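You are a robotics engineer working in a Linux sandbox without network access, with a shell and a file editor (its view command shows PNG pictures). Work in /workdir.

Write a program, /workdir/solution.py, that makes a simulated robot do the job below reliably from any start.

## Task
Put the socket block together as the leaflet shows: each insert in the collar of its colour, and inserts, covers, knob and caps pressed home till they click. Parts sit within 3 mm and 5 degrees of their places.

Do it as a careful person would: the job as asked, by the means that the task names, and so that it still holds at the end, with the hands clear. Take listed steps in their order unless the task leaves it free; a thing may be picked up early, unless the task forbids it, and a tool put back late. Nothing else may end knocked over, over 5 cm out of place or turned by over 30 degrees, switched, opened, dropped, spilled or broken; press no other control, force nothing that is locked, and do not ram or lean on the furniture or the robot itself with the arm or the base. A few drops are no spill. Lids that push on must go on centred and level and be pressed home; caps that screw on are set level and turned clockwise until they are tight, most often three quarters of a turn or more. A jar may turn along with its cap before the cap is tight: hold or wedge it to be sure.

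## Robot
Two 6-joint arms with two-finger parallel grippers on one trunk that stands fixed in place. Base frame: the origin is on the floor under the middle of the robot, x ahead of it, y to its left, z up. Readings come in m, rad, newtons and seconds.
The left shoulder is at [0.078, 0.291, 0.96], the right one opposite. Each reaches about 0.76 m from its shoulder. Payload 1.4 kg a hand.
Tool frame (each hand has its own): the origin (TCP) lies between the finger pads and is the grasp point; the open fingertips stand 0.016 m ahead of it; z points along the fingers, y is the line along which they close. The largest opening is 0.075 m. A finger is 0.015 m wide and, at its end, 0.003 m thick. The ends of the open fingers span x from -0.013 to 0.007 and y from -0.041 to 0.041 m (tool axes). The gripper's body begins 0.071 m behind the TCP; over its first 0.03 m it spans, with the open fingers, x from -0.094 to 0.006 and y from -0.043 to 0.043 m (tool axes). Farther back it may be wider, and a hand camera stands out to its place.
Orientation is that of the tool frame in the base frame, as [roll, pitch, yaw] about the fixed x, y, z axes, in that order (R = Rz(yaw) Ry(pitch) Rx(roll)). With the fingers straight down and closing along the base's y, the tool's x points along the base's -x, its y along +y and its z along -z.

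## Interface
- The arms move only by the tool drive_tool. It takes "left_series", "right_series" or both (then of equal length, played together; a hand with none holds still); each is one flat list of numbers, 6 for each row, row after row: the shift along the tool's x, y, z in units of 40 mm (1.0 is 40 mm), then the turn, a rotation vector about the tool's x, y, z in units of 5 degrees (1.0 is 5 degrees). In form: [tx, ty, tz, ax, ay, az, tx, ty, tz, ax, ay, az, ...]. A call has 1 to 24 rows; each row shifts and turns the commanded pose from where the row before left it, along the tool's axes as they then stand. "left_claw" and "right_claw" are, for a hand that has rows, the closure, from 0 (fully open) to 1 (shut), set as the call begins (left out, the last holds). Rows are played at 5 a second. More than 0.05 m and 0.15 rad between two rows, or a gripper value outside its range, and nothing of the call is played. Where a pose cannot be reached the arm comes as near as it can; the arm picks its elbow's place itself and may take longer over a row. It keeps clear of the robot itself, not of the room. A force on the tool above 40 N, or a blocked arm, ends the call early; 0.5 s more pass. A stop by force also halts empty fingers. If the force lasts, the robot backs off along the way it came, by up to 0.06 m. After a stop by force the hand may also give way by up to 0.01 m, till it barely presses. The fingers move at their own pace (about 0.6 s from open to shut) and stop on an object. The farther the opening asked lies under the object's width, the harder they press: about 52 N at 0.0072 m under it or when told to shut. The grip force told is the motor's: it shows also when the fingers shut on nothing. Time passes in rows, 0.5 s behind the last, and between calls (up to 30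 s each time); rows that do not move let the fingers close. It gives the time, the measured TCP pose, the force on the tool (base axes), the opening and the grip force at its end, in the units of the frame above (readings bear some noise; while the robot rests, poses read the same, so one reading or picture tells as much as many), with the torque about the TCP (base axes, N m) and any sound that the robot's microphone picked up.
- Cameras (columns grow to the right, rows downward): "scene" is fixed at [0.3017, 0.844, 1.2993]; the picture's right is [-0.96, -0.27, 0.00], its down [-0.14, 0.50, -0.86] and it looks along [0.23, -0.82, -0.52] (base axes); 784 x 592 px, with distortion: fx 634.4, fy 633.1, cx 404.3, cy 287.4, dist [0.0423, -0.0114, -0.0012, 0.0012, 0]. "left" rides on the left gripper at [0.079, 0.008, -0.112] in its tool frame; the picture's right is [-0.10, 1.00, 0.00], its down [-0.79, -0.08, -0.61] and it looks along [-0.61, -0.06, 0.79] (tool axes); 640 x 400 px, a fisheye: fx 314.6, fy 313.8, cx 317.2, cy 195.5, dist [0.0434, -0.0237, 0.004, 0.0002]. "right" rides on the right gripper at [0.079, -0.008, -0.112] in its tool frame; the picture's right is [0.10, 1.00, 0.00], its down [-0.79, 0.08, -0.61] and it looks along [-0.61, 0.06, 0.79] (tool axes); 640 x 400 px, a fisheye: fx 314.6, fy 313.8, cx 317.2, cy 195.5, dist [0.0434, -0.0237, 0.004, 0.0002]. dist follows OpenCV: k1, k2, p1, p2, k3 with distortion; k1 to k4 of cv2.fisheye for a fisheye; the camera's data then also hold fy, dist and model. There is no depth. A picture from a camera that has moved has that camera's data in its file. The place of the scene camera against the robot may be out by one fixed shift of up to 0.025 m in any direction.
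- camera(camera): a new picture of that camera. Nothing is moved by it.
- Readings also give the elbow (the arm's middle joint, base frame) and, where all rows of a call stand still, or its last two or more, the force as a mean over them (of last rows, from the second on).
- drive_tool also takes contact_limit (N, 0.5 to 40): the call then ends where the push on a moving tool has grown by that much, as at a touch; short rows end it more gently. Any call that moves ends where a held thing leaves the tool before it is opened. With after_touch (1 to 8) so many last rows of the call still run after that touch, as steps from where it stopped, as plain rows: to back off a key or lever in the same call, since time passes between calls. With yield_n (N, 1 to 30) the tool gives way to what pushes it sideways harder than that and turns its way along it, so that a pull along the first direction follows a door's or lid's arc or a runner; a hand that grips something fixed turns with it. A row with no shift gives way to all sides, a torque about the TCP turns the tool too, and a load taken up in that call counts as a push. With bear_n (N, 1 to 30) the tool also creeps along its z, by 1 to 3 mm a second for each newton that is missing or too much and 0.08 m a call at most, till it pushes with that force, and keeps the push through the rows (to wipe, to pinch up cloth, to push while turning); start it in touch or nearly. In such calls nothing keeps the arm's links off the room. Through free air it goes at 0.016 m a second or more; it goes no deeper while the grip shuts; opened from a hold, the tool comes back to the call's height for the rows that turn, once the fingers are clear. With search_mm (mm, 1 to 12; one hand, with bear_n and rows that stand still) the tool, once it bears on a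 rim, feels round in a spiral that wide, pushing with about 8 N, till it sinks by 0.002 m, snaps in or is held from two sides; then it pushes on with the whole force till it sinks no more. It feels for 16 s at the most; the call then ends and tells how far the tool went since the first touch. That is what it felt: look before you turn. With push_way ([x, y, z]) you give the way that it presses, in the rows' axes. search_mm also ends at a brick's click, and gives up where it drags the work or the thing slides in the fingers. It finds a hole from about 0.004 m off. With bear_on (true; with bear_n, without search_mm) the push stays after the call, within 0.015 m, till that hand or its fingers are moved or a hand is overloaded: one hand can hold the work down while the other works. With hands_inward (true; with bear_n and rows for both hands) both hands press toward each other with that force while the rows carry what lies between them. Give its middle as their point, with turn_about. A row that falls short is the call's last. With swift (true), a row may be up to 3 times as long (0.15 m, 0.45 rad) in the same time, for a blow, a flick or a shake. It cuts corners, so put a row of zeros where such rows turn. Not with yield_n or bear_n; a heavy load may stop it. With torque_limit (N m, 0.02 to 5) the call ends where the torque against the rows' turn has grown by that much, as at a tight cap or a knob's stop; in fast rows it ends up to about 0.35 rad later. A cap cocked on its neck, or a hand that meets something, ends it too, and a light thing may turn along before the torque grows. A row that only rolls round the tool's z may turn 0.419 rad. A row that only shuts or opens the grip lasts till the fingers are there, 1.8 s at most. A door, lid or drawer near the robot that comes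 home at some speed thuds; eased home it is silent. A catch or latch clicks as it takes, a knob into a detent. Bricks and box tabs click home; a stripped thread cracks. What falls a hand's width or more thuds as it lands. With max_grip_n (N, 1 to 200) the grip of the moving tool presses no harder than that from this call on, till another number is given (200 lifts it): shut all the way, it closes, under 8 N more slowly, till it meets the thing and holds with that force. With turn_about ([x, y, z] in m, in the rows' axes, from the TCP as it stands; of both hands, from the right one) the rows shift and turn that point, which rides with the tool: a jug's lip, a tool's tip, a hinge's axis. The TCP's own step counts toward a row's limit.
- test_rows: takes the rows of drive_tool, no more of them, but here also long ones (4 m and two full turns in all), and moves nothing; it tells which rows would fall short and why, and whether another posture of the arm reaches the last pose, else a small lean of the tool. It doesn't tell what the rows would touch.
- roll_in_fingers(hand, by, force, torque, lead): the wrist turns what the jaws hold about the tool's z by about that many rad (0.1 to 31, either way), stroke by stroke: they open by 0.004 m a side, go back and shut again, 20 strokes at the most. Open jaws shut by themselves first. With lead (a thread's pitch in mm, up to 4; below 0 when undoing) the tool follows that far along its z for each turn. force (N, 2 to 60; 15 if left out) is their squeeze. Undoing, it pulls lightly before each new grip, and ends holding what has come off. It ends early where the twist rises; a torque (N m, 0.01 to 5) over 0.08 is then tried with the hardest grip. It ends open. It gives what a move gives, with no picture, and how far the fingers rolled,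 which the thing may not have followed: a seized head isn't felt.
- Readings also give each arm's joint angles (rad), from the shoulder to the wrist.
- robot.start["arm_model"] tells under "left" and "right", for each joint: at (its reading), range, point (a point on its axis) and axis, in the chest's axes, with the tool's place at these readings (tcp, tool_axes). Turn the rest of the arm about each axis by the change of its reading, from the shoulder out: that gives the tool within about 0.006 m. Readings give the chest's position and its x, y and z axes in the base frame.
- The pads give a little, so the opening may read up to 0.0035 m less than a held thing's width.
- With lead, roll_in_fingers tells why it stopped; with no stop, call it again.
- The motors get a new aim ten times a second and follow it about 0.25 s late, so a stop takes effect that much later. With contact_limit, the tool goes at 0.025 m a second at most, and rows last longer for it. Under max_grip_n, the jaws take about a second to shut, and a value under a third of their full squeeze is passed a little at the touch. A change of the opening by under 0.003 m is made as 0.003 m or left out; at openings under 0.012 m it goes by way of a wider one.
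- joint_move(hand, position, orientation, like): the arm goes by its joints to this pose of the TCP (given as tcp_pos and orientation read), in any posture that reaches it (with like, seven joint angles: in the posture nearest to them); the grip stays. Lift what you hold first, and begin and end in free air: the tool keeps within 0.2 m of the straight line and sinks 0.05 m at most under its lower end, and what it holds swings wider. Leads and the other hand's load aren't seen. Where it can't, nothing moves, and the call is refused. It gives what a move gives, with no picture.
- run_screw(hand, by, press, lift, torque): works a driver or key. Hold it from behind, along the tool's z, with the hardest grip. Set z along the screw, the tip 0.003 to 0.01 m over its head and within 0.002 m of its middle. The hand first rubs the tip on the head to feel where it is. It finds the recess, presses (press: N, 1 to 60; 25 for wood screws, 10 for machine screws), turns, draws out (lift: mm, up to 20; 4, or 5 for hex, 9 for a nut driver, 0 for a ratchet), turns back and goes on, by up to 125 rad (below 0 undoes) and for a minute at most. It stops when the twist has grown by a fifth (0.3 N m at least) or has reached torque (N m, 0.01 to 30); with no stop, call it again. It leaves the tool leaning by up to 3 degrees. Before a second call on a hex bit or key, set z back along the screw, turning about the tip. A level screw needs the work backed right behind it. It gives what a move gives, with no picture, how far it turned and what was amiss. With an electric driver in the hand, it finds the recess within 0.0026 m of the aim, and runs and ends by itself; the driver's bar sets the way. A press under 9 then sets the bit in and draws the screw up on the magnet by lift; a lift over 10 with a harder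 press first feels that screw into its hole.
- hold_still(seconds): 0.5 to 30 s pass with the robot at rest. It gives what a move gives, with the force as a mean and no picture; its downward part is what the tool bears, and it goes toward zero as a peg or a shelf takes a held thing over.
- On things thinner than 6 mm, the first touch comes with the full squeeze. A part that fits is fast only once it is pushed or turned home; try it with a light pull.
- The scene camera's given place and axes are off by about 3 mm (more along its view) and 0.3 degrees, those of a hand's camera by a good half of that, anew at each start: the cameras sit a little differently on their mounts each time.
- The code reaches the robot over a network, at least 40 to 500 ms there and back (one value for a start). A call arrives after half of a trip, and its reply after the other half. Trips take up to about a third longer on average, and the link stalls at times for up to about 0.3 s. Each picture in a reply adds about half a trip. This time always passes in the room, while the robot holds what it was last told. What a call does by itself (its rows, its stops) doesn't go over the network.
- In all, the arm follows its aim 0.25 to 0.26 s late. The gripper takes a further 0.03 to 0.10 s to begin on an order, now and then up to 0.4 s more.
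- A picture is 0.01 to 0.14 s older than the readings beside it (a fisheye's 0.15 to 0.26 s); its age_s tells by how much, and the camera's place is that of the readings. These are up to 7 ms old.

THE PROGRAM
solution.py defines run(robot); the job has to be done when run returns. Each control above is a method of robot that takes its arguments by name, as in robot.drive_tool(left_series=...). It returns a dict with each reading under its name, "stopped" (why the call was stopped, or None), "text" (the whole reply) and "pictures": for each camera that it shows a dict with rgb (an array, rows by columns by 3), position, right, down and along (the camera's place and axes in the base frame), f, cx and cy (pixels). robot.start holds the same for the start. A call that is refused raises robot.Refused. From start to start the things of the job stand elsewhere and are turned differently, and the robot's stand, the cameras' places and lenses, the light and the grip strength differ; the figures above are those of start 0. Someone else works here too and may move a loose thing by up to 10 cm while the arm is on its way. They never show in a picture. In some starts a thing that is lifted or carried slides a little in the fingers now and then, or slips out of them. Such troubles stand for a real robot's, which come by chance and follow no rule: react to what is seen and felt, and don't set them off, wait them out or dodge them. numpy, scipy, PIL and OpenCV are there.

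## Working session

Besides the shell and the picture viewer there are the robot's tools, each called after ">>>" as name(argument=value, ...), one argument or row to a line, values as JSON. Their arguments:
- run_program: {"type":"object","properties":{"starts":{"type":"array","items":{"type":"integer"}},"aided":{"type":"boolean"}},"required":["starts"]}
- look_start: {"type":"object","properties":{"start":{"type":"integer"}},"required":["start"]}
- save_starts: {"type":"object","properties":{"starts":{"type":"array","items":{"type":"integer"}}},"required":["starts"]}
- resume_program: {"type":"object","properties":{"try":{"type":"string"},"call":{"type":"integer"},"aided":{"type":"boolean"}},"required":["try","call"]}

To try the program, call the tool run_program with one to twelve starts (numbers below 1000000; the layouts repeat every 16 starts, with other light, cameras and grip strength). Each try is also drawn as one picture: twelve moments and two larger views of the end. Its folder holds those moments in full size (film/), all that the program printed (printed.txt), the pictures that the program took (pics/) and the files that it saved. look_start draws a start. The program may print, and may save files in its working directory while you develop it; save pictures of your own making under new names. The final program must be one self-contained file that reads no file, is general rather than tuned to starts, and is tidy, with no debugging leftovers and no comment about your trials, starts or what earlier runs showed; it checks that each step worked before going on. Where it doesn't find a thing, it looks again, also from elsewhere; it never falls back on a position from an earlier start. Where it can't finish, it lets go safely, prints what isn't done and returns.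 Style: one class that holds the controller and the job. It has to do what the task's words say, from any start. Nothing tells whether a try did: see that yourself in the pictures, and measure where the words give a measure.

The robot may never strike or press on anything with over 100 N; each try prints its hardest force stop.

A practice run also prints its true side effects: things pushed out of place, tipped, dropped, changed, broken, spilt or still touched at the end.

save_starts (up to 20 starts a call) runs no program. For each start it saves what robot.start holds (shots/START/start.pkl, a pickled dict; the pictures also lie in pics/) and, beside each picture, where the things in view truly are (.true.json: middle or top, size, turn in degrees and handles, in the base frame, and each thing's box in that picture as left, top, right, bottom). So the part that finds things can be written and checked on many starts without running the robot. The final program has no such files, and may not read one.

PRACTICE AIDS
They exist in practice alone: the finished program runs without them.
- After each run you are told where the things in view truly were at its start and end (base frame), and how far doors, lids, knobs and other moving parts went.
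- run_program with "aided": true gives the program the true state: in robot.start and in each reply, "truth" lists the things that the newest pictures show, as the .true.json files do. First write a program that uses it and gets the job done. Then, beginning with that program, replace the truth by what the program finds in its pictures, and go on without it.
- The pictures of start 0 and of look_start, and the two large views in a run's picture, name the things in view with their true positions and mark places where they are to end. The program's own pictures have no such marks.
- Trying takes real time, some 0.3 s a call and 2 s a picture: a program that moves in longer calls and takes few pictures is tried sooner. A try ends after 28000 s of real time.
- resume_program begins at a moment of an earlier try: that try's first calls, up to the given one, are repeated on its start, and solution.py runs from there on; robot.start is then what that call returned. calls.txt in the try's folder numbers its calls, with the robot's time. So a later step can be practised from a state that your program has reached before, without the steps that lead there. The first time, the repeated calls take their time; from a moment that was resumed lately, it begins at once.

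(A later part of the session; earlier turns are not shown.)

>>> run_program(
  starts=[256,257,258,259,260,261,262,263,264,265,266,267],
)

```text
start 256: the program ran to its end; ended at 928 s after 500 calls; force stops 0; side effects: none; picture: runs/061_start256/film.png
truly, at the start (base frame, m): wall box middle [0.596, 0.132, 0.777], turned -98.0 degrees; cover frame middle [0.564, 0.362, 0.765], turned -8.0 degrees; switch insert middle [0.521, 0.243, 0.773], turned -98.0 degrees; socket insert middle [0.38, 0.081, 0.773], turned 39.0 degrees; timer insert middle [0.383, -0.1, 0.768], turned -52.0 degrees; switch cover middle [0.452, 0.175, 0.76], turned 153.0 degrees; socket cover middle [0.4, 0.275, 0.762], turned -139.0 degrees; timer cover middle [0.499, -0.197, 0.752], turned -166.0 degrees; timer knob middle [0.601, -0.093, 0.76], turned -136.0 degrees; blanking cap middle [0.622, -0.183, 0.751], turned -112.0 degrees; blanking cap middle [0.413, -0.042, 0.763], turned 59.0 degrees; tart middle [0.616, 0.533, 0.754], turned 147.0 degrees
truly, at the end (base frame, m): wall box middle [0.596, 0.132, 0.777], turned -98.0 degrees; cover frame middle [0.595, 0.132, 0.802], turned -98.0 degrees; switch cover middle [0.605, 0.203, 0.814], turned 82.0 degrees; socket cover middle [0.596, 0.132, 0.817], turned -98.0 degrees; timer cover middle [0.586, 0.062, 0.818], turned 82.0 degrees; timer knob middle [0.586, 0.062, 0.829], turned 172.0 degrees; blanking cap middle [0.613, 0.26, 0.8], turned -164.0 degrees; blanking cap middle [0.578, 0.005, 0.8], turned 108.0 degrees; tart middle [0.616, 0.533, 0.754], turned 147.0 degrees; tart middle [0.616, 0.616, 0.754], turned 90.0 degrees; brown parts board middle [0.524, 0.157, 0.751], turned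 -98.0 degrees

start 257: the program ran to its end; ended at 956 s after 447 calls; force stops 0; side effects: none; picture: runs/061_start257/film.png
truly, at the start (base frame, m): wall box middle [0.611, 0.056, 0.777], turned -89.0 degrees; cover frame middle [0.545, 0.278, 0.765], turned 1.0 degrees; switch insert middle [0.514, 0.133, 0.773], turned -68.0 degrees; socket insert middle [0.357, -0.03, 0.76], turned -106.0 degrees; timer insert middle [0.465, -0.035, 0.773], turned 115.0 degrees; switch cover middle [0.415, 0.076, 0.76], turned 48.0 degrees; socket cover middle [0.437, 0.158, 0.762], turned -89.0 degrees; timer cover middle [0.439, -0.21, 0.759], turned -135.0 degrees; timer knob middle [0.554, -0.232, 0.748], turned -115.0 degrees; blanking cap middle [0.525, -0.045, 0.763], turned -171.0 degrees; blanking cap middle [0.64, -0.154, 0.763], turned -61.0 degrees; brown parts board middle [0.536, 0.07, 0.751], turned -89.0 degrees; tart middle [0.616, 0.483, 0.754], turned 147.0 degrees; tart middle [0.616, 0.566, 0.754], turned 90.0 degrees
truly, at the end (base frame, m): wall box middle [0.61, 0.056, 0.777], turned -89.0 degrees; cover frame middle [0.61, 0.056, 0.802], turned 91.0 degrees; switch cover middle [0.609, 0.127, 0.814], turned 91.0 degrees; socket cover middle [0.61, 0.056, 0.817], turned -89.0 degrees; timer cover middle [0.611, -0.016, 0.818], turned -89.0 degrees; timer knob middle [0.611, -0.016, 0.829], turned -85.0 degrees; blanking cap middle [0.608, 0.185, 0.801], turned 134.0 degrees; blanking cap middle [0.612, -0.073, 0.801], turned -44.0 degrees; tart middle [0.616, 0.483, 0.754], turned 147.0 degrees; tart middle [0.616, 0.566, 0.754], turned 90.0 degrees

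start 258: the program ran to its end; ended at 769 s after 433 calls; force stops 0; side effects: none; picture: runs/061_start258/film.png
truly, at the start (base frame, m): wall box middle [0.58, -0.054, 0.777], turned -88.0 degrees; cover frame middle [0.488, 0.211, 0.765], turned -1.0 degrees; switch insert middle [0.428, 0.105, 0.773], turned 114.0 degrees; socket insert middle [0.382, -0.278, 0.761], turned 149.0 degrees; timer insert middle [0.427, 0.304, 0.761], turned -161.0 degrees; switch cover middle [0.376, 0.004, 0.76], turned -91.0 degrees; socket cover middle [0.332, 0.121, 0.762], turned 104.0 degrees; timer cover middle [0.337, -0.087, 0.764], turned -113.0 degrees; timer knob middle [0.434, 0.01, 0.76], turned -6.0 degrees; blanking cap middle [0.485, -0.23, 0.763], turned 59.0 degrees; blanking cap middle [0.29, -0.204, 0.751], turned -75.0 degrees; brown parts board middle [0.474, 0.003, 0.751], turned -91.0 degrees
truly, at the end (base frame, m): wall box middle [0.579, -0.054, 0.777], turned -87.0 degrees; cover frame middle [0.579, -0.054, 0.802], turned 93.0 degrees; switch insert middle [0.576, 0.017, 0.793], turned 93.0 degrees; switch cover middle [0.576, 0.017, 0.814], turned -87.0 degrees; socket cover middle [0.579, -0.055, 0.817], turned 93.0 degrees; timer cover middle [0.583, -0.125, 0.818], turned -88.0 degrees; timer knob middle [0.583, -0.125, 0.829], turned -14.0 degrees; blanking cap middle [0.585, -0.183, 0.801], turned 86.0 degrees; blanking cap middle [0.574, 0.074, 0.8], turned 61.0 degrees; tart middle [0.566, 0.433, 0.754], turned 147.0 degrees; tart middle [0.65, 0.432, 0.754], turned -99.0 degrees; tart middle [0.65, 0.515, 0.754], turned -156.0 degrees; baking tray middle [0.65, 0.474, 0.744], turned 90.0 degrees
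truly, parts that move: pizza box left front ear turns from 90 (shut) to 0 (open) degrees: -0 at the start, -0 to -0 on the way, -0 at the end

start 259: the program ran to its end; ended at 1183 s after 549 calls; force stops 0; side effects: none; picture: runs/061_start259/film.png
truly, at the start (base frame, m): wall box middle [0.642, -0.029, 0.777], turned -78.0 degrees; cover frame middle [0.492, 0.247, 0.765], turned 7.0 degrees; switch insert middle [0.48, 0.122, 0.773], turned -83.0 degrees; socket insert middle [0.345, -0.183, 0.76], turned 104.0 degrees; timer insert middle [0.386, -0.086, 0.773], turned 123.0 degrees; switch cover middle [0.395, 0.005, 0.76], turned 49.0 degrees; socket cover middle [0.361, 0.103, 0.762], turned 6.0 degrees; timer cover middle [0.536, -0.338, 0.752], turned 160.0 degrees; timer knob middle [0.438, -0.22, 0.76], turned -163.0 degrees; blanking cap middle [0.466, -0.111, 0.763], turned -8.0 degrees; blanking cap middle [0.487, -0.029, 0.763], turned -120.0 degrees; brown parts board middle [0.505, 0.039, 0.751], turned -83.0 degrees
truly, at the end (base frame, m): wall box middle [0.643, -0.029, 0.776], turned -78.0 degrees; cover frame middle [0.646, -0.029, 0.801], turned 102.0 degrees; timer insert middle [0.659, -0.099, 0.79], turned 102.0 degrees; switch cover middle [0.632, 0.041, 0.813], turned 102.0 degrees; socket cover middle [0.647, -0.029, 0.815], turned -78.0 degrees; timer cover middle [0.547, -0.409, 0.752], turned 161.0 degrees; timer knob middle [0.437, -0.22, 0.76], turned -163.0 degrees; blanking cap middle [0.466, -0.111, 0.763], turned -8.0 degrees; blanking cap middle [0.487, -0.029, 0.763], turned -120.0 degrees; tart middle [0.616, 0.466, 0.754], turned 90.0 degrees; tart middle [0.616, 0.383,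 0.754], turned 147.0 degrees; pizza box left front ear middle [0.581, 0.614, 0.741], turned to -0.0 degrees (shut 90.0, open 0.0)
truly, parts that move: pizza box left front ear turns from 90 (shut) to 0 (open) degrees: -0 at the start, -0 to -0 on the way, -0 at the end
Stopped, as it is nowhere to be seen. Not put on: timer cover, knob, cap, cap

start 260: the program ran to its end; ended at 889 s after 464 calls; force stops 0; side effects: none; picture: runs/061_start260/film.png
truly, at the start (base frame, m): wall box middle [0.484, 0.095, 0.777], turned -90.0 degrees; cover frame middle [0.422, 0.318, 0.765], turned 0.0 degrees; switch insert middle [0.391, 0.405, 0.761], turned 64.0 degrees; socket insert middle [0.306, -0.187, 0.76], turned 164.0 degrees; timer insert middle [0.257, 0.291, 0.77], turned 12.0 degrees; switch cover middle [0.334, 0.117, 0.76], turned -117.0 degrees; socket cover middle [0.382, 0.215, 0.762], turned -114.0 degrees; timer cover middle [0.259, 0.008, 0.761], turned -70.0 degrees; timer knob middle [0.442, -0.166, 0.748], turned 118.0 degrees; blanking cap middle [0.234, -0.062, 0.751], turned 169.0 degrees; blanking cap middle [0.37, -0.026, 0.763], turned -67.0 degrees; brown parts board middle [0.41, 0.11, 0.751], turned -90.0 degrees; tart middle [0.516, 0.533, 0.754], turned 147.0 degrees
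truly, at the end (base frame, m): wall box middle [0.484, 0.095, 0.777], turned -90.0 degrees; cover frame middle [0.484, 0.095, 0.802], turned -90.0 degrees; socket insert middle [0.484, 0.095, 0.792], turned -90.0 degrees; switch cover middle [0.484, 0.166, 0.814], turned -90.0 degrees; socket cover middle [0.484, 0.095, 0.817], turned -90.0 degrees; timer cover middle [0.484, 0.024, 0.818], turned -90.0 degrees; timer knob middle [0.484, 0.024, 0.829], turned 53.0 degrees; blanking cap middle [0.484, 0.224, 0.8], turned -101.0 degrees; blanking cap middle [0.484, -0.034, 0.801], turned -51.0 degrees; tart middle [0.516, 0.533, 0.754], turned 147.0 degrees; tart middle [0.516, 0.616, 0.754], turned 90.0 degrees; tart middle [0.6, 0.533, 0.754], turned -99.0 degrees; baking tray middle [0.6, 0.574, 0.744], turned 90.0 degrees; tart middle [0.6, 0.616, 0.754], turned -156.0 degrees; brown parts board middle [0.41, 0.11, 0.751], turned -90.0 degrees; pizza box left front ear middle [0.481, 0.764, 0.741], turned to -0.0 degrees (shut 90.0, open 0.0)
truly, parts that move: pizza box left front ear turns from 90 (shut) to 0 (open) degrees: -0 at the start, -0 to -0 on the way, -0 at the end

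start 261: the program ran to its end; ended at 761 s after 437 calls; force stops 0; side effects: none; picture: runs/061_start261/film.png
truly, at the start (base frame, m): wall box middle [0.518, 0.13, 0.777], turned -84.0 degrees; cover frame middle [0.434, 0.346, 0.765], turned 6.0 degrees; switch insert middle [0.419, 0.141, 0.773], turned -127.0 degrees; socket insert middle [0.437, 0.052, 0.773], turned -84.0 degrees; timer insert middle [0.426, -0.173, 0.761], turned 38.0 degrees; switch cover middle [0.355, -0.141, 0.756], turned -61.0 degrees; socket cover middle [0.324, 0.215, 0.762], turned -108.0 degrees; timer cover middle [0.315, -0.034, 0.763], turned -121.0 degrees; timer knob middle [0.402, -0.038, 0.76], turned 96.0 degrees; blanking cap middle [0.597, -0.074, 0.763], turned -86.0 degrees; blanking cap middle [0.524, -0.191, 0.751], turned 4.0 degrees; brown parts board middle [0.443, 0.138, 0.751], turned -84.0 degrees
truly, at the end (base frame, m): wall box middle [0.518, 0.131, 0.777], turned -84.0 degrees; cover frame middle [0.518, 0.131, 0.802], turned -84.0 degrees; switch cover middle [0.511, 0.202, 0.814], turned -84.0 degrees; socket cover middle [0.518, 0.13, 0.817], turned -84.0 degrees; timer cover middle [0.525, 0.06, 0.818], turned -85.0 degrees; timer knob middle [0.525, 0.06, 0.829], turned 122.0 degrees; blanking cap middle [0.505, 0.259, 0.8], turned 152.0 degrees; blanking cap middle [0.531, 0.002, 0.8], turned 67.0 degrees; tart middle [0.566, 0.533, 0.754], turned 147.0 degrees; tart middle [0.566, 0.616, 0.754], turned 90.0 degrees; brown parts board middle [0.443, 0.138, 0.751], turned -84.0 degrees; tart middle [0.65, 0.532, 0.754], turned -99.0 degrees

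start 262: the program ran to its end; ended at 656 s after 378 calls; force stops 0; side effects: none; picture: runs/061_start262/film.png
truly, at the start (base frame, m): wall box middle [0.538, 0.011, 0.777], turned -85.0 degrees; cover frame middle [0.456, 0.227, 0.765], turned 5.0 degrees; switch insert middle [0.425, 0.119, 0.773], turned -79.0 degrees; socket insert middle [0.41, -0.215, 0.773], turned -111.0 degrees; timer insert middle [0.54, -0.323, 0.761], turned -170.0 degrees; switch cover middle [0.351, 0.022, 0.76], turned -85.0 degrees; socket cover middle [0.325, 0.121, 0.762], turned 7.0 degrees; timer cover middle [0.345, -0.076, 0.764], turned -18.0 degrees; timer knob middle [0.336, -0.248, 0.755], turned -74.0 degrees; blanking cap middle [0.453, -0.009, 0.763], turned 76.0 degrees; blanking cap middle [0.412, -0.345, 0.751], turned -76.0 degrees; brown parts board middle [0.463, 0.019, 0.751], turned -85.0 degrees
truly, at the end (base frame, m): wall box middle [0.538, 0.011, 0.777], turned -85.0 degrees; cover frame middle [0.538, 0.01, 0.802], turned 95.0 degrees; switch cover middle [0.531, 0.082, 0.814], turned -85.0 degrees; socket cover middle [0.538, 0.01, 0.817], turned 95.0 degrees; timer cover middle [0.544, -0.06, 0.818], turned -85.0 degrees; timer knob middle [0.544, -0.06, 0.829], turned 172.0 degrees; blanking cap middle [0.526, 0.139, 0.8], turned -47.0 degrees; blanking cap middle [0.549, -0.118, 0.8], turned -11.0 degrees; tart middle [0.566, 0.466, 0.754], turned 90.0 degrees; tart middle [0.566, 0.383, 0.754], turned 147.0 degrees; pizza box left front ear middle [0.531, 0.614, 0.741], turned to -0.0 degrees (shut 90.0, open 0.0); tart middle [0.65, 0.465, 0.754], turned -156.0 degrees; tart middle [0.65, 0.382, 0.754],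 turned -99.0 degrees; baking tray middle [0.65, 0.424, 0.744], turned 90.0 degrees
truly, parts that move: pizza box left front ear turns from 90 (shut) to 0 (open) degrees: -0 at the start, -0 to -0 on the way, -0 at the end

start 263: the program ran to its end; ended at 759 s after 396 calls; force stops 0; side effects: none; picture: runs/061_start263/film.png
truly, at the start (base frame, m): wall box middle [0.525, 0.043, 0.777], turned -94.0 degrees; cover frame middle [0.48, 0.27, 0.765], turned -4.0 degrees; switch insert middle [0.444, 0.15, 0.773], turned -94.0 degrees; socket insert middle [0.456, -0.216, 0.767], turned 55.0 degrees; timer insert middle [0.341, -0.127, 0.773], turned 92.0 degrees; switch cover middle [0.354, 0.072, 0.76], turned -94.0 degrees; socket cover middle [0.312, 0.215, 0.76], turned -31.0 degrees; timer cover middle [0.33, -0.031, 0.764], turned -165.0 degrees; timer knob middle [0.328, -0.197, 0.748], turned -120.0 degrees; blanking cap middle [0.437, -0.032, 0.763], turned -4.0 degrees; blanking cap middle [0.396, -0.081, 0.763], turned 22.0 degrees; brown parts board middle [0.452, 0.064, 0.751], turned -94.0 degrees
truly, at the end (base frame, m): wall box middle [0.524, 0.043, 0.777], turned -94.0 degrees; cover frame middle [0.524, 0.043, 0.802], turned -95.0 degrees; switch cover middle [0.53, 0.114, 0.814], turned -95.0 degrees; socket cover middle [0.524, 0.043, 0.817], turned 85.0 degrees; timer cover middle [0.519, -0.028, 0.818], turned 85.0 degrees; timer knob middle [0.519, -0.028, 0.829], turned 169.0 degrees; blanking cap middle [0.514, -0.086, 0.801], turned 52.0 degrees; tart middle [0.516, 0.483, 0.754], turned 147.0 degrees; tart middle [0.516, 0.566, 0.754], turned 90.0 degrees; tart middle [0.6, 0.482,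 0.754], turned -99.0 degrees; baking tray middle [0.6, 0.524, 0.744], turned 90.0 degrees; pizza box left front ear middle [0.481, 0.714, 0.741], turned to -0.0 degrees (shut 90.0, open 0.0); tart middle [0.6, 0.565, 0.754], turned -156.0 degrees
truly, parts that move: pizza box left front ear turns from 90 (shut) to 0 (open) degrees: -0 at the start, -0 to -0 on the way, -0 at the end

start 264: the program ran to its end; ended at 818 s after 459 calls; force stops 0; side effects: none; picture: runs/061_start264/film.png
truly, at the start (base frame, m): wall box middle [0.572, -0.034, 0.777], turned -86.0 degrees; cover frame middle [0.496, 0.184, 0.765], turned 4.0 degrees; switch insert middle [0.462, 0.096, 0.773], turned -63.0 degrees; socket insert middle [0.582, -0.286, 0.768], turned 94.0 degrees; timer insert middle [0.426, -0.165, 0.773], turned -54.0 degrees; switch cover middle [0.445, -0.035, 0.76], turned 16.0 degrees; socket cover middle [0.394, 0.06, 0.762], turned -86.0 degrees; timer cover middle [0.421, -0.315, 0.758], turned -159.0 degrees; timer knob middle [0.368, -0.041, 0.76], turned 139.0 degrees; blanking cap middle [0.632, -0.229, 0.763], turned 89.0 degrees; blanking cap middle [0.522, -0.324, 0.751], turned 39.0 degrees; brown parts board middle [0.497, -0.024, 0.751], turned -86.0 degrees
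truly, at the end (base frame, m): wall box middle [0.571, -0.034, 0.777], turned -86.0 degrees; cover frame middle [0.57, -0.034, 0.802], turned 94.0 degrees; switch cover middle [0.566, 0.037, 0.814], turned 93.0 degrees; socket cover middle [0.571, -0.034, 0.817], turned -86.0 degrees; timer cover middle [0.575, -0.105, 0.818], turned -86.0 degrees; timer knob middle [0.575, -0.105, 0.829], turned 131.0 degrees; blanking cap middle [0.563, 0.094, 0.801], turned 108.0 degrees; blanking cap middle [0.579, -0.163, 0.801], turned 71.0 degrees; tart middle [0.616, 0.466, 0.754], turned 90.0 degrees; tart middle [0.616, 0.383, 0.754], turned 147.0 degrees
truly, parts that move: pizza box left front ear turns from 90 (shut) to 0 (open) degrees: -0 at the start, -0 to -0 on the way, -0 at the end

start 265: the program ran to its end; ended at 808 s after 463 calls; force stops 0; side effects: none; picture: runs/061_start265/film.png
truly, at the start (base frame, m): wall box middle [0.587, 0.112, 0.777], turned -91.0 degrees; cover frame middle [0.53, 0.336, 0.765], turned -1.0 degrees; switch insert middle [0.374, 0.025, 0.773], turned 114.0 degrees; socket insert middle [0.457, 0.09, 0.773], turned 121.0 degrees; timer insert middle [0.395, -0.227, 0.761], turned 12.0 degrees; switch cover middle [0.385, 0.119, 0.76], turned -97.0 degrees; socket cover middle [0.426, 0.245, 0.762], turned -118.0 degrees; timer cover middle [0.545, -0.232, 0.752], turned 156.0 degrees; timer knob middle [0.374, -0.068, 0.76], turned 17.0 degrees; blanking cap middle [0.616, -0.141, 0.751], turned -40.0 degrees; blanking cap middle [0.453, -0.237, 0.751], turned -78.0 degrees; brown parts board middle [0.513, 0.129, 0.751], turned -91.0 degrees
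truly, at the end (base frame, m): wall box middle [0.586, 0.112, 0.777], turned -92.0 degrees; cover frame middle [0.585, 0.112, 0.802], turned -92.0 degrees; switch cover middle [0.587, 0.183, 0.814], turned -92.0 degrees; socket cover middle [0.586, 0.112, 0.817], turned -92.0 degrees; timer cover middle [0.584, 0.041, 0.818], turned -91.0 degrees; timer knob middle [0.584, 0.041, 0.829], turned 22.0 degrees; blanking cap middle [0.589, 0.241, 0.8], turned -57.0 degrees; blanking cap middle [0.583, -0.017, 0.801], turned -13.0 degrees; tart middle [0.616, 0.483, 0.754], turned 147.0 degrees; tart middle [0.616, 0.566, 0.754], turned 90.0 degrees

start 266: the program ran to its end; ended at 810 s after 425 calls; force stops 0; side effects: none; picture: runs/061_start266/film.png
truly, at the start (base frame, m): wall box middle [0.571, 0.039, 0.777], turned -83.0 degrees; cover frame middle [0.482, 0.252, 0.765], turned 7.0 degrees; switch insert middle [0.391, -0.096, 0.773], turned 177.0 degrees; socket insert middle [0.496, -0.084, 0.773], turned 4.0 degrees; timer insert middle [0.481, 0.043, 0.773], turned -83.0 degrees; switch cover middle [0.399, 0.032, 0.76], turned -83.0 degrees; socket cover middle [0.387, 0.122, 0.762], turned -83.0 degrees; timer cover middle [0.391, -0.171, 0.764], turned -41.0 degrees; timer knob middle [0.492, -0.308, 0.748], turned 18.0 degrees; blanking cap middle [0.644, -0.173, 0.763], turned 28.0 degrees; blanking cap middle [0.391, -0.026, 0.763], turned 82.0 degrees; brown parts board middle [0.496, 0.045, 0.751], turned -83.0 degrees
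truly, at the end (base frame, m): wall box middle [0.57, 0.039, 0.777], turned -83.0 degrees; cover frame middle [0.57, 0.039, 0.802], turned 97.0 degrees; switch cover middle [0.562, 0.11, 0.814], turned -83.0 degrees; socket cover middle [0.57, 0.039, 0.817], turned -83.0 degrees; timer cover middle [0.579, -0.032, 0.818], turned 97.0 degrees; timer knob middle [0.579, -0.032, 0.829], turned 60.0 degrees; blanking cap middle [0.586, -0.089, 0.8], turned 65.0 degrees; blanking cap middle [0.555, 0.167, 0.801], turned -39.0 degrees; tart middle [0.616, 0.433, 0.754], turned 147.0 degrees; tart middle [0.616, 0.516, 0.754], turned 90.0 degrees; pizza box left front ear middle [0.581, 0.664, 0.741], turned to -0.0 degrees (shut 90.0, open 0.0)
truly, parts that move: pizza box left front ear turns from 90 (shut) to 0 (open) degrees: -0 at the start, -0 to -0 on the way, -0 at the end

start 267: the program ran to its end; ended at 932 s after 510 calls; force stops 0; side effects: none; picture: runs/061_start267/film.png
truly, at the start (base frame, m): wall box middle [0.608, -0.078, 0.775], turned -87.0 degrees; cover frame middle [0.481, 0.23, 0.765], turned 0.0 degrees; switch insert middle [0.454, 0.107, 0.773], turned -90.0 degrees; socket insert middle [0.535, 0.13, 0.773], turned -37.0 degrees; timer insert middle [0.477, -0.129, 0.773], turned 30.0 degrees; switch cover middle [0.317, 0.03, 0.757], turned 99.0 degrees; socket cover middle [0.369, 0.138, 0.762], turned 170.0 degrees; timer cover middle [0.438, 0.013, 0.764], turned 89.0 degrees; timer knob middle [0.379, -0.283, 0.748], turned 26.0 degrees; blanking cap middle [0.478, -0.286, 0.751], turned 2.0 degrees; blanking cap middle [0.54, -0.286, 0.751], turned -96.0 degrees; tart middle [0.566, 0.433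, 0.754], turned 147.0 degrees; tart middle [0.566, 0.516, 0.754], turned 90.0 degrees; brown parts board middle [0.47, 0.022, 0.751], turned -90.0 degrees; pizza box left front ear middle [0.531, 0.664, 0.741], turned to -0.0 degrees (shut 90.0, open 0.0); tart middle [0.65, 0.432, 0.754], turned -99.0 degrees
truly, at the end (base frame, m): wall box middle [0.611, -0.079, 0.775], turned -88.0 degrees; cover frame middle [0.616, -0.079, 0.799], turned 92.0 degrees; switch cover middle [0.614, -0.008, 0.811], turned 92.0 degrees; socket cover middle [0.618, -0.079, 0.813], turned 93.0 degrees; timer cover middle [0.621, -0.15, 0.814], turned 92.0 degrees; timer knob middle [0.623, -0.15, 0.825], turned -9.0 degrees; blanking cap middle [0.61, 0.05, 0.799], turned 76.0 degrees; blanking cap middle [0.62, -0.208, 0.796], turned -79.0 degrees; tart middle [0.566, 0.433, 0.754], turned 147.0 degrees; tart middle [0.566, 0.516, 0.754], turned 90.0 degrees; pizza box left front ear middle [0.531, 0.664, 0.741], turned to -0.0 degrees (shut 90.0, open 0.0); tart middle [0.65, 0.432, 0.754], turned -99.0 degrees; tart middle [0.65, 0.515, 0.754], turned -156.0 degrees; baking tray middle [0.65, 0.474, 0.744], turned 90.0 degrees
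truly, parts that move: pizza box left front ear turns from 90 (shut) to 0 (open) degrees: -0 at the start, -0 to -0 on the way, -0 at the end
```

```bash
cd /workdir; cat runs/061_start*/printed.txt; grep -n "FIELD" src/*.py | head; cat src/p3_find.py; ls runs/061_start259; ls runs/061_start259/pics | tail -100 | tr '\n' ' '
```

```text
Stopped, as it is nowhere to be seen. Not put on: timer cover, knob, cap, cap
src/p3_find.py:8:FIELD = np.stack(np.meshgrid(np.arange(0.16, 0.78, CELL), np.arange(-0.54, 0.58, CELL), [TABLE_TOP]), -1)[:, :, 0]
src/p3_find.py:66:        best[np.linalg.norm(FIELD - FIELD[cell], axis=-1) < max(radius, 0.025)] = 0
src/p3_find.py:72:    surface = FIELD + (BOARD_THICK + COLLAR_TOP * MM) * EZ
src/p65_see.py:97:        paints = overhead(views, FIELD + BOARD_THICK * EZ, screens)
src/p65_see.py:98:        under_box = np.linalg.norm(FIELD - self.box.pose[:3, 3], axis=-1) < 0.15
src/p65_see.py:100:        guess = pose(FIELD[cell]) @ spin(EZ, yaw)
src/p65_see.py:223:        floor, finds = self.under(FIELD, on_box), []


# ---------------------------------------------------------------- finding things by their paint

TABLE_TOP, BOARD_THICK = 0.74, 0.012
CELL = 3 * MM
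SURE = 0.36  # a score that makes it needless to seek a part further
FIELD = np.stack(np.meshgrid(np.arange(0.16, 0.78, CELL), np.arange(-0.54, 0.58, CELL), [TABLE_TOP]), -1)[:, :, 0]


def paint_shares(view, colours):
    """How well each colour passes for each of the paints, from 0 to 1."""
    r, g, b = np.moveaxis(np.log(colours + 4), -1, 0)
    light, tint = np.log((colours.mean(-1) + 4) / view.level), np.abs(r - b - 0.1)
    margins = [1 + 0 * r, np.minimum(r - g, r - 2 * g + b) - 0.25, b - r - 0.2, np.minimum(-0.25 * light - 0.08, 0.45 - tint),
               np.minimum(0.4 * light - 0.1, 0.25 - tint), g - b - 0.2, np.minimum(light + 0.9, 0.3 - tint),
               np.minimum(r - b - 0.38, 0.55 - r + g)]
    return 0.5 + 0.5 * np.tanh(np.stack(margins, -1) / 0.12)


def in_sight(view, points, screens=()):
    return in_picture(view, pixels(view, points)) & ~ray_hits(view.screens + list(screens), points, view.eye)[0]


def edginess(view):
    """A picture of how near each pixel is to an edge, from 0 to 1."""
    light = view.soft.mean(-1)
    slope = np.hypot(*np.gradient(light)) / (0.4 * view.grain + 0.015 * light)
    return cv2.GaussianBlur(slope ** 2 / (slope ** 2 + 1), (0, 0), 2)


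def overhead(views, surface, screens=()):
    """A map of the paints on a surface over the field, as the views show it on average; for no paint, of its edges."""
    total, weights = 0, 0.1
    for view in views:
        where = pixels(view, surface)
        shares = paint_shares(view, sample(view.soft, where))
        shares[..., PLAIN] = sample(edginess(view), where)[..., 0]
        shows = cv2.resize(in_sight(view, surface[::3, ::3], screens).astype(np.float32), surface.shape[1::-1]) > 0.99
        weight = (shows * np.minimum(0.35 / np.linalg.norm(surface - view.eye, axis=-1), 1) ** 3)[..., None]
        total, weights = total + weight * shares, weights + weight
    usual = np.median((total / weights)[weights[..., 0] > 0.3], axis=0) if np.max(weights) > 0.3 else 0
    return ((total + 0.1 * usual) / weights).astype(np.float32)


def likely_places(paints, paint, shape, count, allowed=1.0):
    """The cells of a map where a patch of paint, or a loop of edges, has about the shape's outline; best first, each
    with its yaw."""
    radius = np.linalg.norm(shape.half[:2])
    smear = 0.3 * shape.half[2] + CELL * (paint == PLAIN)
    reach = np.arange(-int(radius / CELL) - 10, int(radius / CELL) + 11) * CELL
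    cells = np.stack(np.meshgrid(reach, reach, [-0.01]), -1)[:, :, 0]
    core, inner, between, outer = (ray_hits(shape.solids, cells, 100 * EZ, grow)[0]
                                   for grow in (-smear, smear, 2 * smear, 2 * smear + 9 * MM))
    inner, ring = inner & ~(core & (paint == PLAIN)), outer & ~between
    stencil = (inner / inner.sum() - ring / max(ring.sum(), inner.sum())).astype(np.float32)
    yaws = np.arange(0, 180, min(0.012 / radius / DEG, 30))
    turns = [cv2.getRotationMatrix2D((len(reach) // 2,) * 2, -yaw, 1) for yaw in yaws]
    fits = np.array([cv2.filter2D(paints[..., paint], -1, cv2.warpAffine(stencil, turn, stencil.shape))
                     for turn in turns])
    best = fits.max(0) * allowed
    places = []
    while len(places) < count and best.max() > 0.06:
        cell = np.unravel_index(best.argmax(), best.shape)
        places.append((cell, yaws[fits[:, cell[0], cell[1]].argmax()]))
        best[np.linalg.norm(FIELD - FIELD[cell], axis=-1) < max(radius, 0.025)] = 0
    return places


def box_guesses(view):
    """Poses of the box that put its red and blue collars on patches of those colours."""
    surface = FIELD + (BOARD_THICK + COLLAR_TOP * MM) * EZ
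    paints, patches = overhead([view], surface), []
    for paint in (RED, BLUE):
        stats = cv2.connectedComponentsWithStats((paints[..., paint] > 0.3).astype(np.uint8))[2][1:]
        patches.append([surface[y + high // 2, x + wide // 2] for x, y, wide, high, area in stats if area > 10])
    return [pose((red + blue) / 2, swing(EX, unit(blue - red))) @ pose(-COLLAR_TOP * MM * EZ)
            for red, blue in itertools.product(*patches) if abs(np.linalg.norm(blue - red) - 2 * PITCH * MM) < 0.025]


def paint_match(view, shape, poses, screens=()):
    """For each pose, how well the picture has the shape's paint at its spots."""
    eye = eye_in(view, poses)
    h, i = np.nonzero(np.sum(unit(eye[:, None] - shape.spot_at) * shape.spot_face, -1) > 0.2)
    points = turned(poses, h, shape.spot_at[i]) + poses[h, :3, 3]
    shows = in_sight(view, points, screens) & ~ray_hits(shape.solids, shape.spot_at[i], eye[h], -0.25 * MM)[0]
    shaded = (shape.paint[0] == WHITE) & (turned(poses, h, shape.spot_face[i])[:, 2] < 0.7)
    shares = paint_shares(view, sample(view.fine, pixels(view, points)))
    right = np.where(shaded, shares[:, GREY], shares[:, shape.paint[0]])
    return np.bincount(h, shows * right, len(poses)) / (np.bincount(h, shows, len(poses)) + 0.2)


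def evidence(view, thing, shape, poses, screens=()):
    """For each pose, how much of the picture speaks for the thing lying so, and the most that could."""
    shares, counts = support([view], shape, poses, screens)
    lean = np.max([poses[:, 2, :3] @ rest[2, :3] for rest in thing.rests], axis=0)
    usual = 1 - 0.05 * (1 - poses[:, 2, 2]) - 0.08 * np.minimum((1 - lean) / 0.03, 1)
    return counts * (shares - 0.3) / 0.7 * np.sqrt(paint_match(view, shape, poses, screens)) * usual, counts


def resting(shape, turn, spot):
    """The pose of a shape that lies turned this way with its middle over a spot of the floor."""
    middle = turn[:3, :3] @ shape.middle
    return moved(turn, spot - [middle[0], middle[1], (shape.points @ turn[2, :3]).min()])


def lies(part, spot, yaw):
    """The ways in which a part may lie over a spot. The frame only lies flat, but may be mistaken by a window."""
    if len(part.rests) == 1:
        flat = resting(part.shape, spin(EZ, yaw), spot + 0.008 * EZ)
        return np.array([flat @ pose(windows * PITCH * MM * EX) for windows in (0, -1, 1)])
    return np.array([resting(part.shape, spin(EZ, yaw + more) @ rest, spot) for rest in part.rests
                     for more in range(0, 1 if part.round and rest[2, 2] ** 2 > 0.5 else 180, 30)])


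def centre(thing, p):
    return p[:3, :3] @ thing.shape.middle + p[:3, 3]


def jostled(shape, poses, count, shift, degrees):
    """Each pose as it is and, `count` in all, shifted and tilted at random about the shape's middle."""
    out = np.repeat(poses, count, 0)
    noise = np.random.default_rng(len(out)).normal(size=(len(out), 6)) * np.r_[shift, shift, shift / 2, [degrees * DEG] * 3]
    noise[::count] = 0
    middles = carry(out, shape.middle[None])[:, 0] + noise[:, :3]
    out[:, :3, :3] = Rotation.from_rotvec(noise[:, 3:]).as_matrix() @ out[:, :3, :3]
    out[:, :3, 3] = middles - out[:, :3, :3] @ shape.middle
    return out


def search(view, thing, first, screens):
    """The few best poses of a thing in a view, each of another lie, from guesses that may be well out."""
    shape, tie = thing.rough, ties(np.array([15, 15, 4]) * MM, 12 * DEG)
    kept, guesses = np.zeros((0, 4, 4)), jostled(shape, first, 2, 6 * MM, 0)
    for wide in (True, False, False):
        poses = np.vstack([kept, fit([view], shape, guesses, (14, 12, 9, 5, 3) if wide else (8, 5, 3, 3), tie, screens)])
        poses = poses[np.argsort(-evidence(view, thing, shape, poses, screens)[0])]
        kept = []
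        while len(poses) and len(kept) < 4:
            kept.append(poses[0])
            alike = np.einsum("hij,tij->ht", poses[:, :3, :3], (poses[0] @ thing.turns)[:, :3, :3]).max(1)
            poses = poses[alike < 1 + 2 * np.cos(25 * DEG)]
        kept = np.array(kept)
        guesses = jostled(shape, kept, 6, 3 * MM, 9)
        if wide:
            shift = (centre(thing, kept[0]) - centre(thing, first[0])) * [1, 1, 0]
            overturned = [kept[0] @ pose(shape.middle) @ spin(EZ, yaw) @ rest @ pose(-shape.middle)
                          for rest in thing.rests for yaw in (0, 90)]
            guesses = np.vstack([guesses, pose(shift) @ first, overturned])
    return kept


def refit(view, thing, poses, screens):
    """Each of the poses, found elsewhere, as this view shows it best."""
    tie = ties(6 * MM, 4 * DEG)
    tries = fit([view], thing.rough, jostled(thing.rough, poses, 5, 3 * MM, 0), (6, 4, 3), tie, screens)
    best = evidence(view, thing, thing.rough, tries, screens)[0].reshape(len(poses), -1).argmax(1)
    return fit([view], thing.shape, tries[5 * np.arange(len(poses)) + best], (3, 2), tie, screens)


def recognise(views, thing, guesses, screens=()):
    """The pose near the guesses that the nearest views bear out best, with the evidence for it and its score."""
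    spots = carry(guesses[0], thing.rough.spot_at)
    worth = np.array([in_sight(view, spots, screens).mean() ** 3 / np.linalg.norm(spots.mean(0) - view.eye) for view in views])
    chosen = [views[k] for k in np.argsort(-worth)[:3] if worth[k] >= 0.25 * worth.max()]
    poses = np.vstack([search(view, thing, guesses, screens) for view in chosen[:2]])
    fits = np.array([refit(view, thing, poses, screens) for view in chosen])
    gains, counts = np.swapaxes([evidence(view, thing, thing.shape, p, screens) for view, p in zip(chosen, fits)], 0, 1)
    sunk = carry(guesses, thing.shape.points)[..., 2].min() - carry(fits, thing.shape.points)[..., 2].min(-1)
    gains *= 1 - np.clip((sunk - 3 * MM) / 0.02, 0, 0.4)
    k = gains.sum(0).argmax()
    weights = np.maximum(gains[:, k], 1) ** 2
    middle = np.average(carry(fits[:, k], thing.shape.middle[None])[:, 0], 0, weights)
    turn = Rotation.from_matrix(fits[:, k, :3, :3]).mean(weights).as_matrix()
    return Record(pose=pose(middle - turn @ thing.shape.middle, turn), gain=gains[:, k].mean(), eye=chosen[0].eye,
                  score=gains[:, k].sum() / (counts[:, k].sum() + 1))
calls.txt
film
film.png
pics
printed.txt
solution.py
492_left.json 492_left.png 494_left.json 494_left.png 497_right.json 497_right.png 499_right.json 499_right.png 501_right.json 501_right.png 503_right.json 503_right.png 505_right.json 505_right.png 507_right.json 507_right.png 510_right.json 510_right.png 513_left.json 513_left.png 515_left.json 515_left.png 517_left.json 517_left.png 519_left.json 519_left.png 521_left.json 521_left.png 523_left.json 523_left.png 526_right.json 526_right.png 528_right.json 528_right.png 530_right.json 530_right.png 532_right.json 532_right.png 534_right.json 534_right.png 536_right.json 536_right.png 539_right.json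 539_right.png 541_right.json 541_right.png 543_right.json 543_right.png 545_right.json 545_right.png 548_left.json 548_left.png 550_left.json 550_left.png 552_left.json 552_left.png 554_left.json 554_left.png 556_left.json 556_left.png 558_left.json 558_left.png 561_right.json 561_right.png 563_right.json 563_right.png 566_right.json 566_right.png 568_right.json 568_right.png 570_right.json 570_right.png 572_right.json 572_right.png 575_left.json 575_left.png 577_left.json 577_left.png 579_left.json 579_left.png 581_left.json 581_left.png 583_left.json 583_left.png 586_left.json 586_left.png 588_left.json 588_left.png 591_right.json 591_right.png 593_right.json 593_right.png 595_right.json 595_right.png 597_right.json 597_right.png 599_right.json 599_right.png 601_right.json 601_right.png 
```

View /workdir/runs/061_start259/film.png

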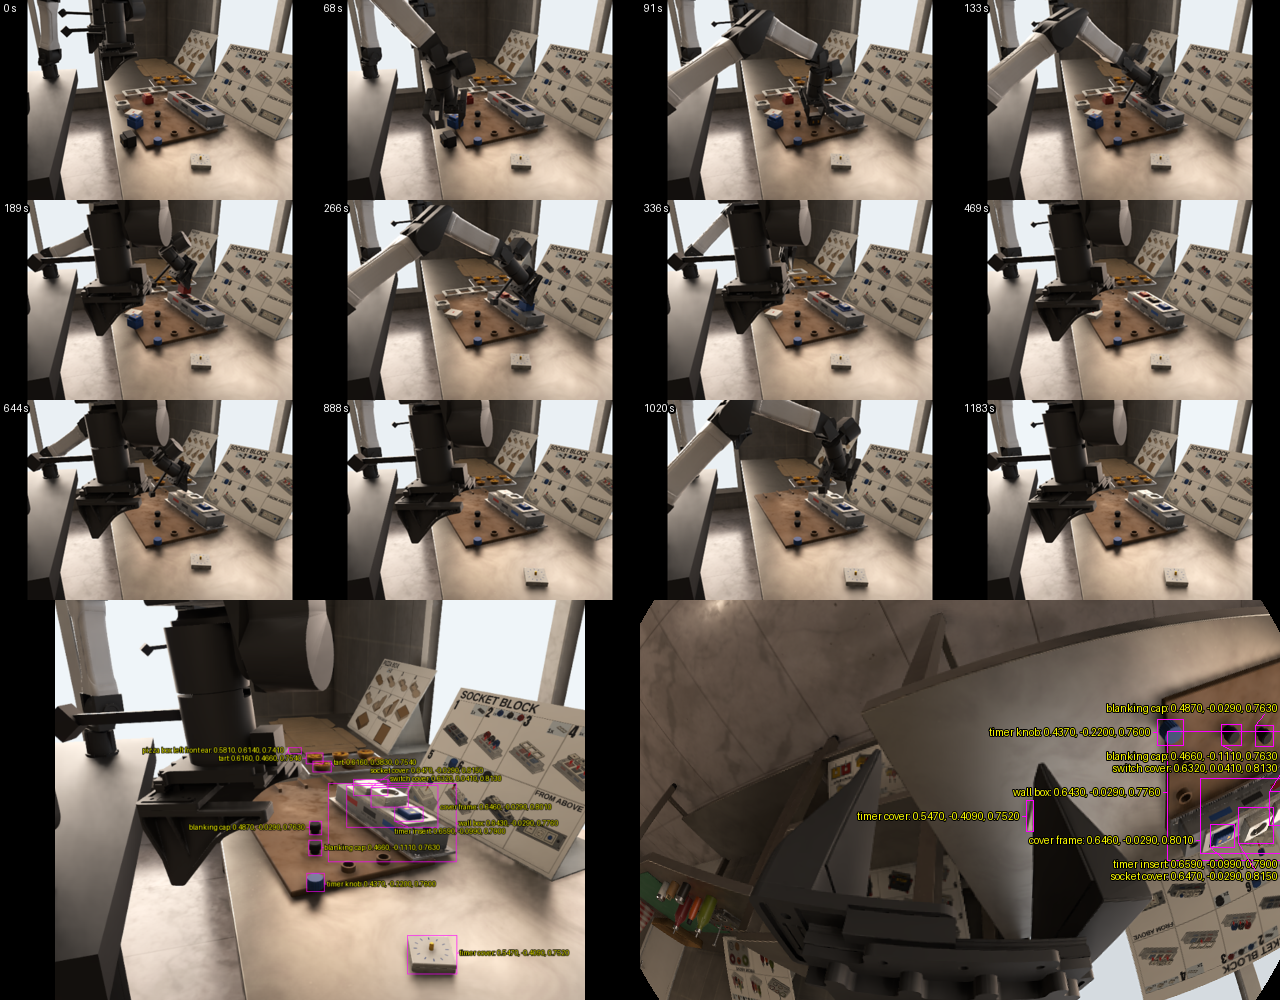

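```bash
cd /workdir && ls *.py *.sh | tr '\n' ' '; echo; grep -n "camera" runs/061_start259/calls.txt | tail -85 | awk '{printf "%s ", $0} END {print ""}' | cut -c1-3000; cat pv.py | head -40; cat runs/061_start259/pics/601_right.json; sed -n 30,86p src/dev_base.py | cut -c1-220
```

```text
build.sh core.py devlib.py dims.py ed.py endpics.py fake.py held.py lg.sh lint.py off.py old_core.py par.sh par2.sh par3.sh pl.sh pv.py pz.py rel.py rep.py rs.sh sm.sh solution.py st1.py st2.py sv.py t1.py t10.py t11.py t12.py t13.py t14.py t15.py t16.py t17.py t18.py t19.py t2.py t20.py t21.py t22.py t23.py t24.py t25.py t26.py t27.py t28.py t29.py t3.py t30.py t31.py t32.py t33.py t34.py t35.py t36.py t37.py t38.py t4.py t40.py t41.py t42.py t43.py t44.py t45.py t46.py t47.py t48.py t49.py t5.py t50.py t6.py t7.py t8.py t9.py tools_truth.py vs.py vv.py x1.py x2.py x3.py x4.py x5.py xl.sh 
366:366 685.4 s camera 369:369 718.7 s camera 371:371 721.8 s camera 373:373 723.4 s camera 375:375 725.5 s camera 377:377 727.9 s camera 379:379 729.9 s camera 381:381 733.5 s camera 384:384 738.1 s camera 386:386 739.5 s camera 388:388 741.7 s camera 390:390 743.9 s camera 392:392 745.8 s camera 394:394 749.5 s camera 397:397 777.9 s camera 399:399 782.6 s camera 401:401 784.0 s camera 403:403 786.2 s camera 405:405 788.5 s camera 407:407 790.5 s camera 409:409 794.2 s camera 412:412 798.8 s camera 414:414 800.2 s camera 416:416 802.4 s camera 418:418 804.8 s camera 420:420 806.8 s camera 422:422 810.4 s camera 425:425 846.2 s camera 427:427 850.0 s camera 429:429 852.0 s camera 432:432 884.1 s camera 435:435 891.5 s camera 437:437 892.9 s camera 439:439 895.0 s camera 441:441 897.5 s camera 443:443 899.4 s camera 445:445 903.0 s camera 448:448 907.8 s camera 450:450 909.3 s camera 452:452 911.6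 s camera 454:454 913.8 s camera 456:456 916.0 s camera 458:458 919.6 s camera 460:460 952.2 s camera 463:463 960.0 s camera 465:465 961.4 s camera 467:467 963.6 s camera 469:469 966.0 s camera 471:471 968.0 s camera 473:473 971.6 s camera 476:476 976.3 s camera 478:478 977.7 s camera 480:480 979.9 s camera 482:482 982.1 s camera 484:484 984.1 s camera 486:486 987.7 s camera 488:488 1020.4 s camera 490:490 1023.8 s camera 492:492 1026.0 s camera 494:494 1045.1 s camera 497:497 1054.3 s camera 499:499 1055.7 s camera 501:501 1057.9 s camera 503:503 1060.3 s camera 505:505 1062.3 s camera 507:507 1066.1 s camera 510:510 1070.7 s camera 512:512 1072.1 s camera 514:514 1074.3 s camera 516:516 1076.9 s camera 518:518 1078.9 s camera 520:520 1082.5 s camera 523:523 1118.3 s camera 525:525 1123.2 s camera 527:527 1124.6 s camera 529:529 1126.8 s camera 531:531 1129.2 s camera 533:533 1131.2 s camera 535:535 1134.8 s camera 538:538 1139.6 s camera 540:540 1141.0 s camera 542:542 1143.2 s camera 544:544 1145.5 s camera 546:546 1147.7 s camera 548:548 1151.3 s camera 
# pv.py run n n n ... : pictures with fit dots
from off import *
import glob
st,S=load(sorted(glob.glob('runs/'+sys.argv[1]+'*'))[0])
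ims=[]
for a in sys.argv[2:]:
    n=int(a.rstrip('r')); s=[s for s in S if s.n==n][0]
    im=cv2.resize(s.pic['rgb'][:,:,::-1],None,fx=1.2,fy=1.2,interpolation=cv2.INTER_CUBIC); im=(255*(im/255.)**.7).astype(np.uint8)
    for e,col in zip((s.extra or []) if not a.endswith('r') else [],[(0,255,0),(255,0,255),(0,255,255),(255,255,0)]):
        for d in e['dots']:
            for u in d[::1+len(d)//400]: cv2.circle(im,(int((u[0]+.5)*4.8-2),int((u[1]+.5)*4.8-2)),3,col,-1,cv2.LINE_AA,2)
    im=im[::-1,::-1].copy(); cv2.putText(im,str(n),(5,25),0,.8,(0,0,255),2); ims.append(im)
if len(ims)%2: ims.append(ims[0]*0)
cv2.imwrite('v/s.png',np.vstack([np.hstack(ims[k:k+2]) for k in range(0,len(ims),2)]))
{"position": [0.2195, -0.2976, 1.0619], "right": [-0.0179, 0.9992, -0.0357], "down": [0.6501, 0.0388, 0.7588], "along": [0.7596, -0.0096, -0.6503], "f": 314.6, "cx": 317.2, "cy": 195.5, "fy": 313.8, "dist": [0.0434, -0.0237, 0.004, 0.0002], "model": "fisheye", "age_s": 0.168}    J.robot.shots[-1].setdefault('extra',[]).append(dict(cam=pose(v.eye,v.axes),poses=[it[1] for it in items],tool=[a.tool for a in J.arms],
        dots=[pixels(v,carry(p,shape.at[showing_edges(v,shape,p[None],screens)[1]])) for shape,p,screens in items],screens=[it[2] for it in items],box=J.box.pose))
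    log('   pic',J.robot.n)
def verify(J,part,p):
    c=[t for t in (J.robot.now or []) if t['name']==TN.get(part.name,part.name)]
    if c:
        m=centre(part,p); t=min(c,key=lambda t:np.linalg.norm(m-t['centre']))
        log('      truth',(m-t['centre'])*1000,'tilt',round(np.degrees(np.arccos(np.clip(p[2,2],-1,1)))),t['tilt'],'yaw',round((np.degrees(np.arctan2(p[1,0],p[0,0]))-t['yaw']+90)%180-90))
def checkpoint(J):
    log('   cp', J.robot.n, 't', J.reply['t'], 'cpu', round(time.process_time()))
    keep=('pose','seat','places','done','misses','presses','clicks','doubted','duds','score')
    pickle.dump(dict(arms=[{**vars(a),'part':a.part and [p is a.part for p in J.parts].index(True)} for a in J.arms],parts=[{k:v for k,v in vars(p).items() if k in keep} for p in J.parts],
        box=J.box.pose,board=J.board.pose,clicks=J.clicks,surveys=J.surveys,upright=J.upright),open(f'cp_{J.robot.n}.pkl','wb'))
def restore(r,path):
    S=pickle.load(open(path,'rb')); J=SocketBlockJob.__new__(SocketBlockJob); J.robot=r; r.n=int(path.split('_')[-1][:-4])
    J.parts=make_parts(); pieces=box_pieces()
    for p,d in zip(J.parts,S['parts']):
        vars(p).update(d)
        if p.done: pieces+=shifted(p.pieces,p.seat[:3,3])
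    J.arms=[Record(**{**d,'part':None if d['part'] is None else J.parts[d['part']]}) for d in S['arms']]
    for a in J.arms: vars(a).setdefault('way',np.zeros(6)); vars(a).setdefault('blocked',[]); vars(a).setdefault('slack',0)
    J.failed=Counter(); J.upright=S.get('upright',S['box'][:3,2])
    J.box,J.board=make_thing('box',pieces,3),make_thing('board',board_pieces(),12); J.box.pose,J.board.pose,J.surveys=S['box'],S['board'],S['surveys']; J.clicks=J.pops=0
    if 'left_tcp_pos' in r.start: J.note(r.start)
    J.clicks=S['clicks']
    for p in J.parts:
        vars(p).setdefault('duds',[])
        if vars(p).get('taken_from') is not None: p.places=[p.taken_from]
    return J
RESUME=None
def run(robot):
    r=Spy(robot)
    try:
        if RESUME is None: J=SocketBlockJob(r); J.run()
        else:
            def far(f): return sum(np.linalg.norm(a['read_tool'][:3,3]-r.start[a['name']+'_tcp_pos']) for a in pickle.load(open(f,'rb'))['arms'])
            f=min(RESUME.split(),key=far); log('RESUME',f,far(f)); J=restore(r,f)
            if 'experiment' in globals(): return experiment(J)
            for p in [p for p in J.parts if not p.done][:RESUME_PARTS]: J.put_on(p)
            J.finish()
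        log('END',[p.name for p in J.parts if not p.done],r.n,J.reply['t'])
    finally: r.save()
def inject(drop, slide):
    old=SocketBlockJob.fit_in; state={}
    def fit_in(J, arm, part, seat):
        rng=state.setdefault('rng',np.random.default_rng(int(abs(J.box.pose[0,3])*1e7)))
        if id(part) not in state:
            state[id(part)]=1; u=rng.random()
            if u<drop:
                off=np.r_[rng.uniform(-.025,.025,2),rng.uniform(.025,.045)]; log('INJECT drop',off*1000)
                J.travel(arm,moved(J.box.pose@seat@pose((0,0,part.joint.entry))@inv(arm.hold),off))
                J.play(arm,[],opening=arm.width+.018,rest=3); J.play(arm,[],opening=0,rest=5)
            elif u<drop+slide:
                d=np.array([rng.uniform(-4,4),0,rng.uniform(-6,6)])*MM; a=rng.uniform(-9,9); log('INJECT slide',d*1000,round(a))
                arm.hold=pose(PAD+d,rot(EY*a*DEG))@pose(-PAD)@arm.hold
        old(J,arm,part,seat)
    SocketBlockJob.fit_in=fit_in
```

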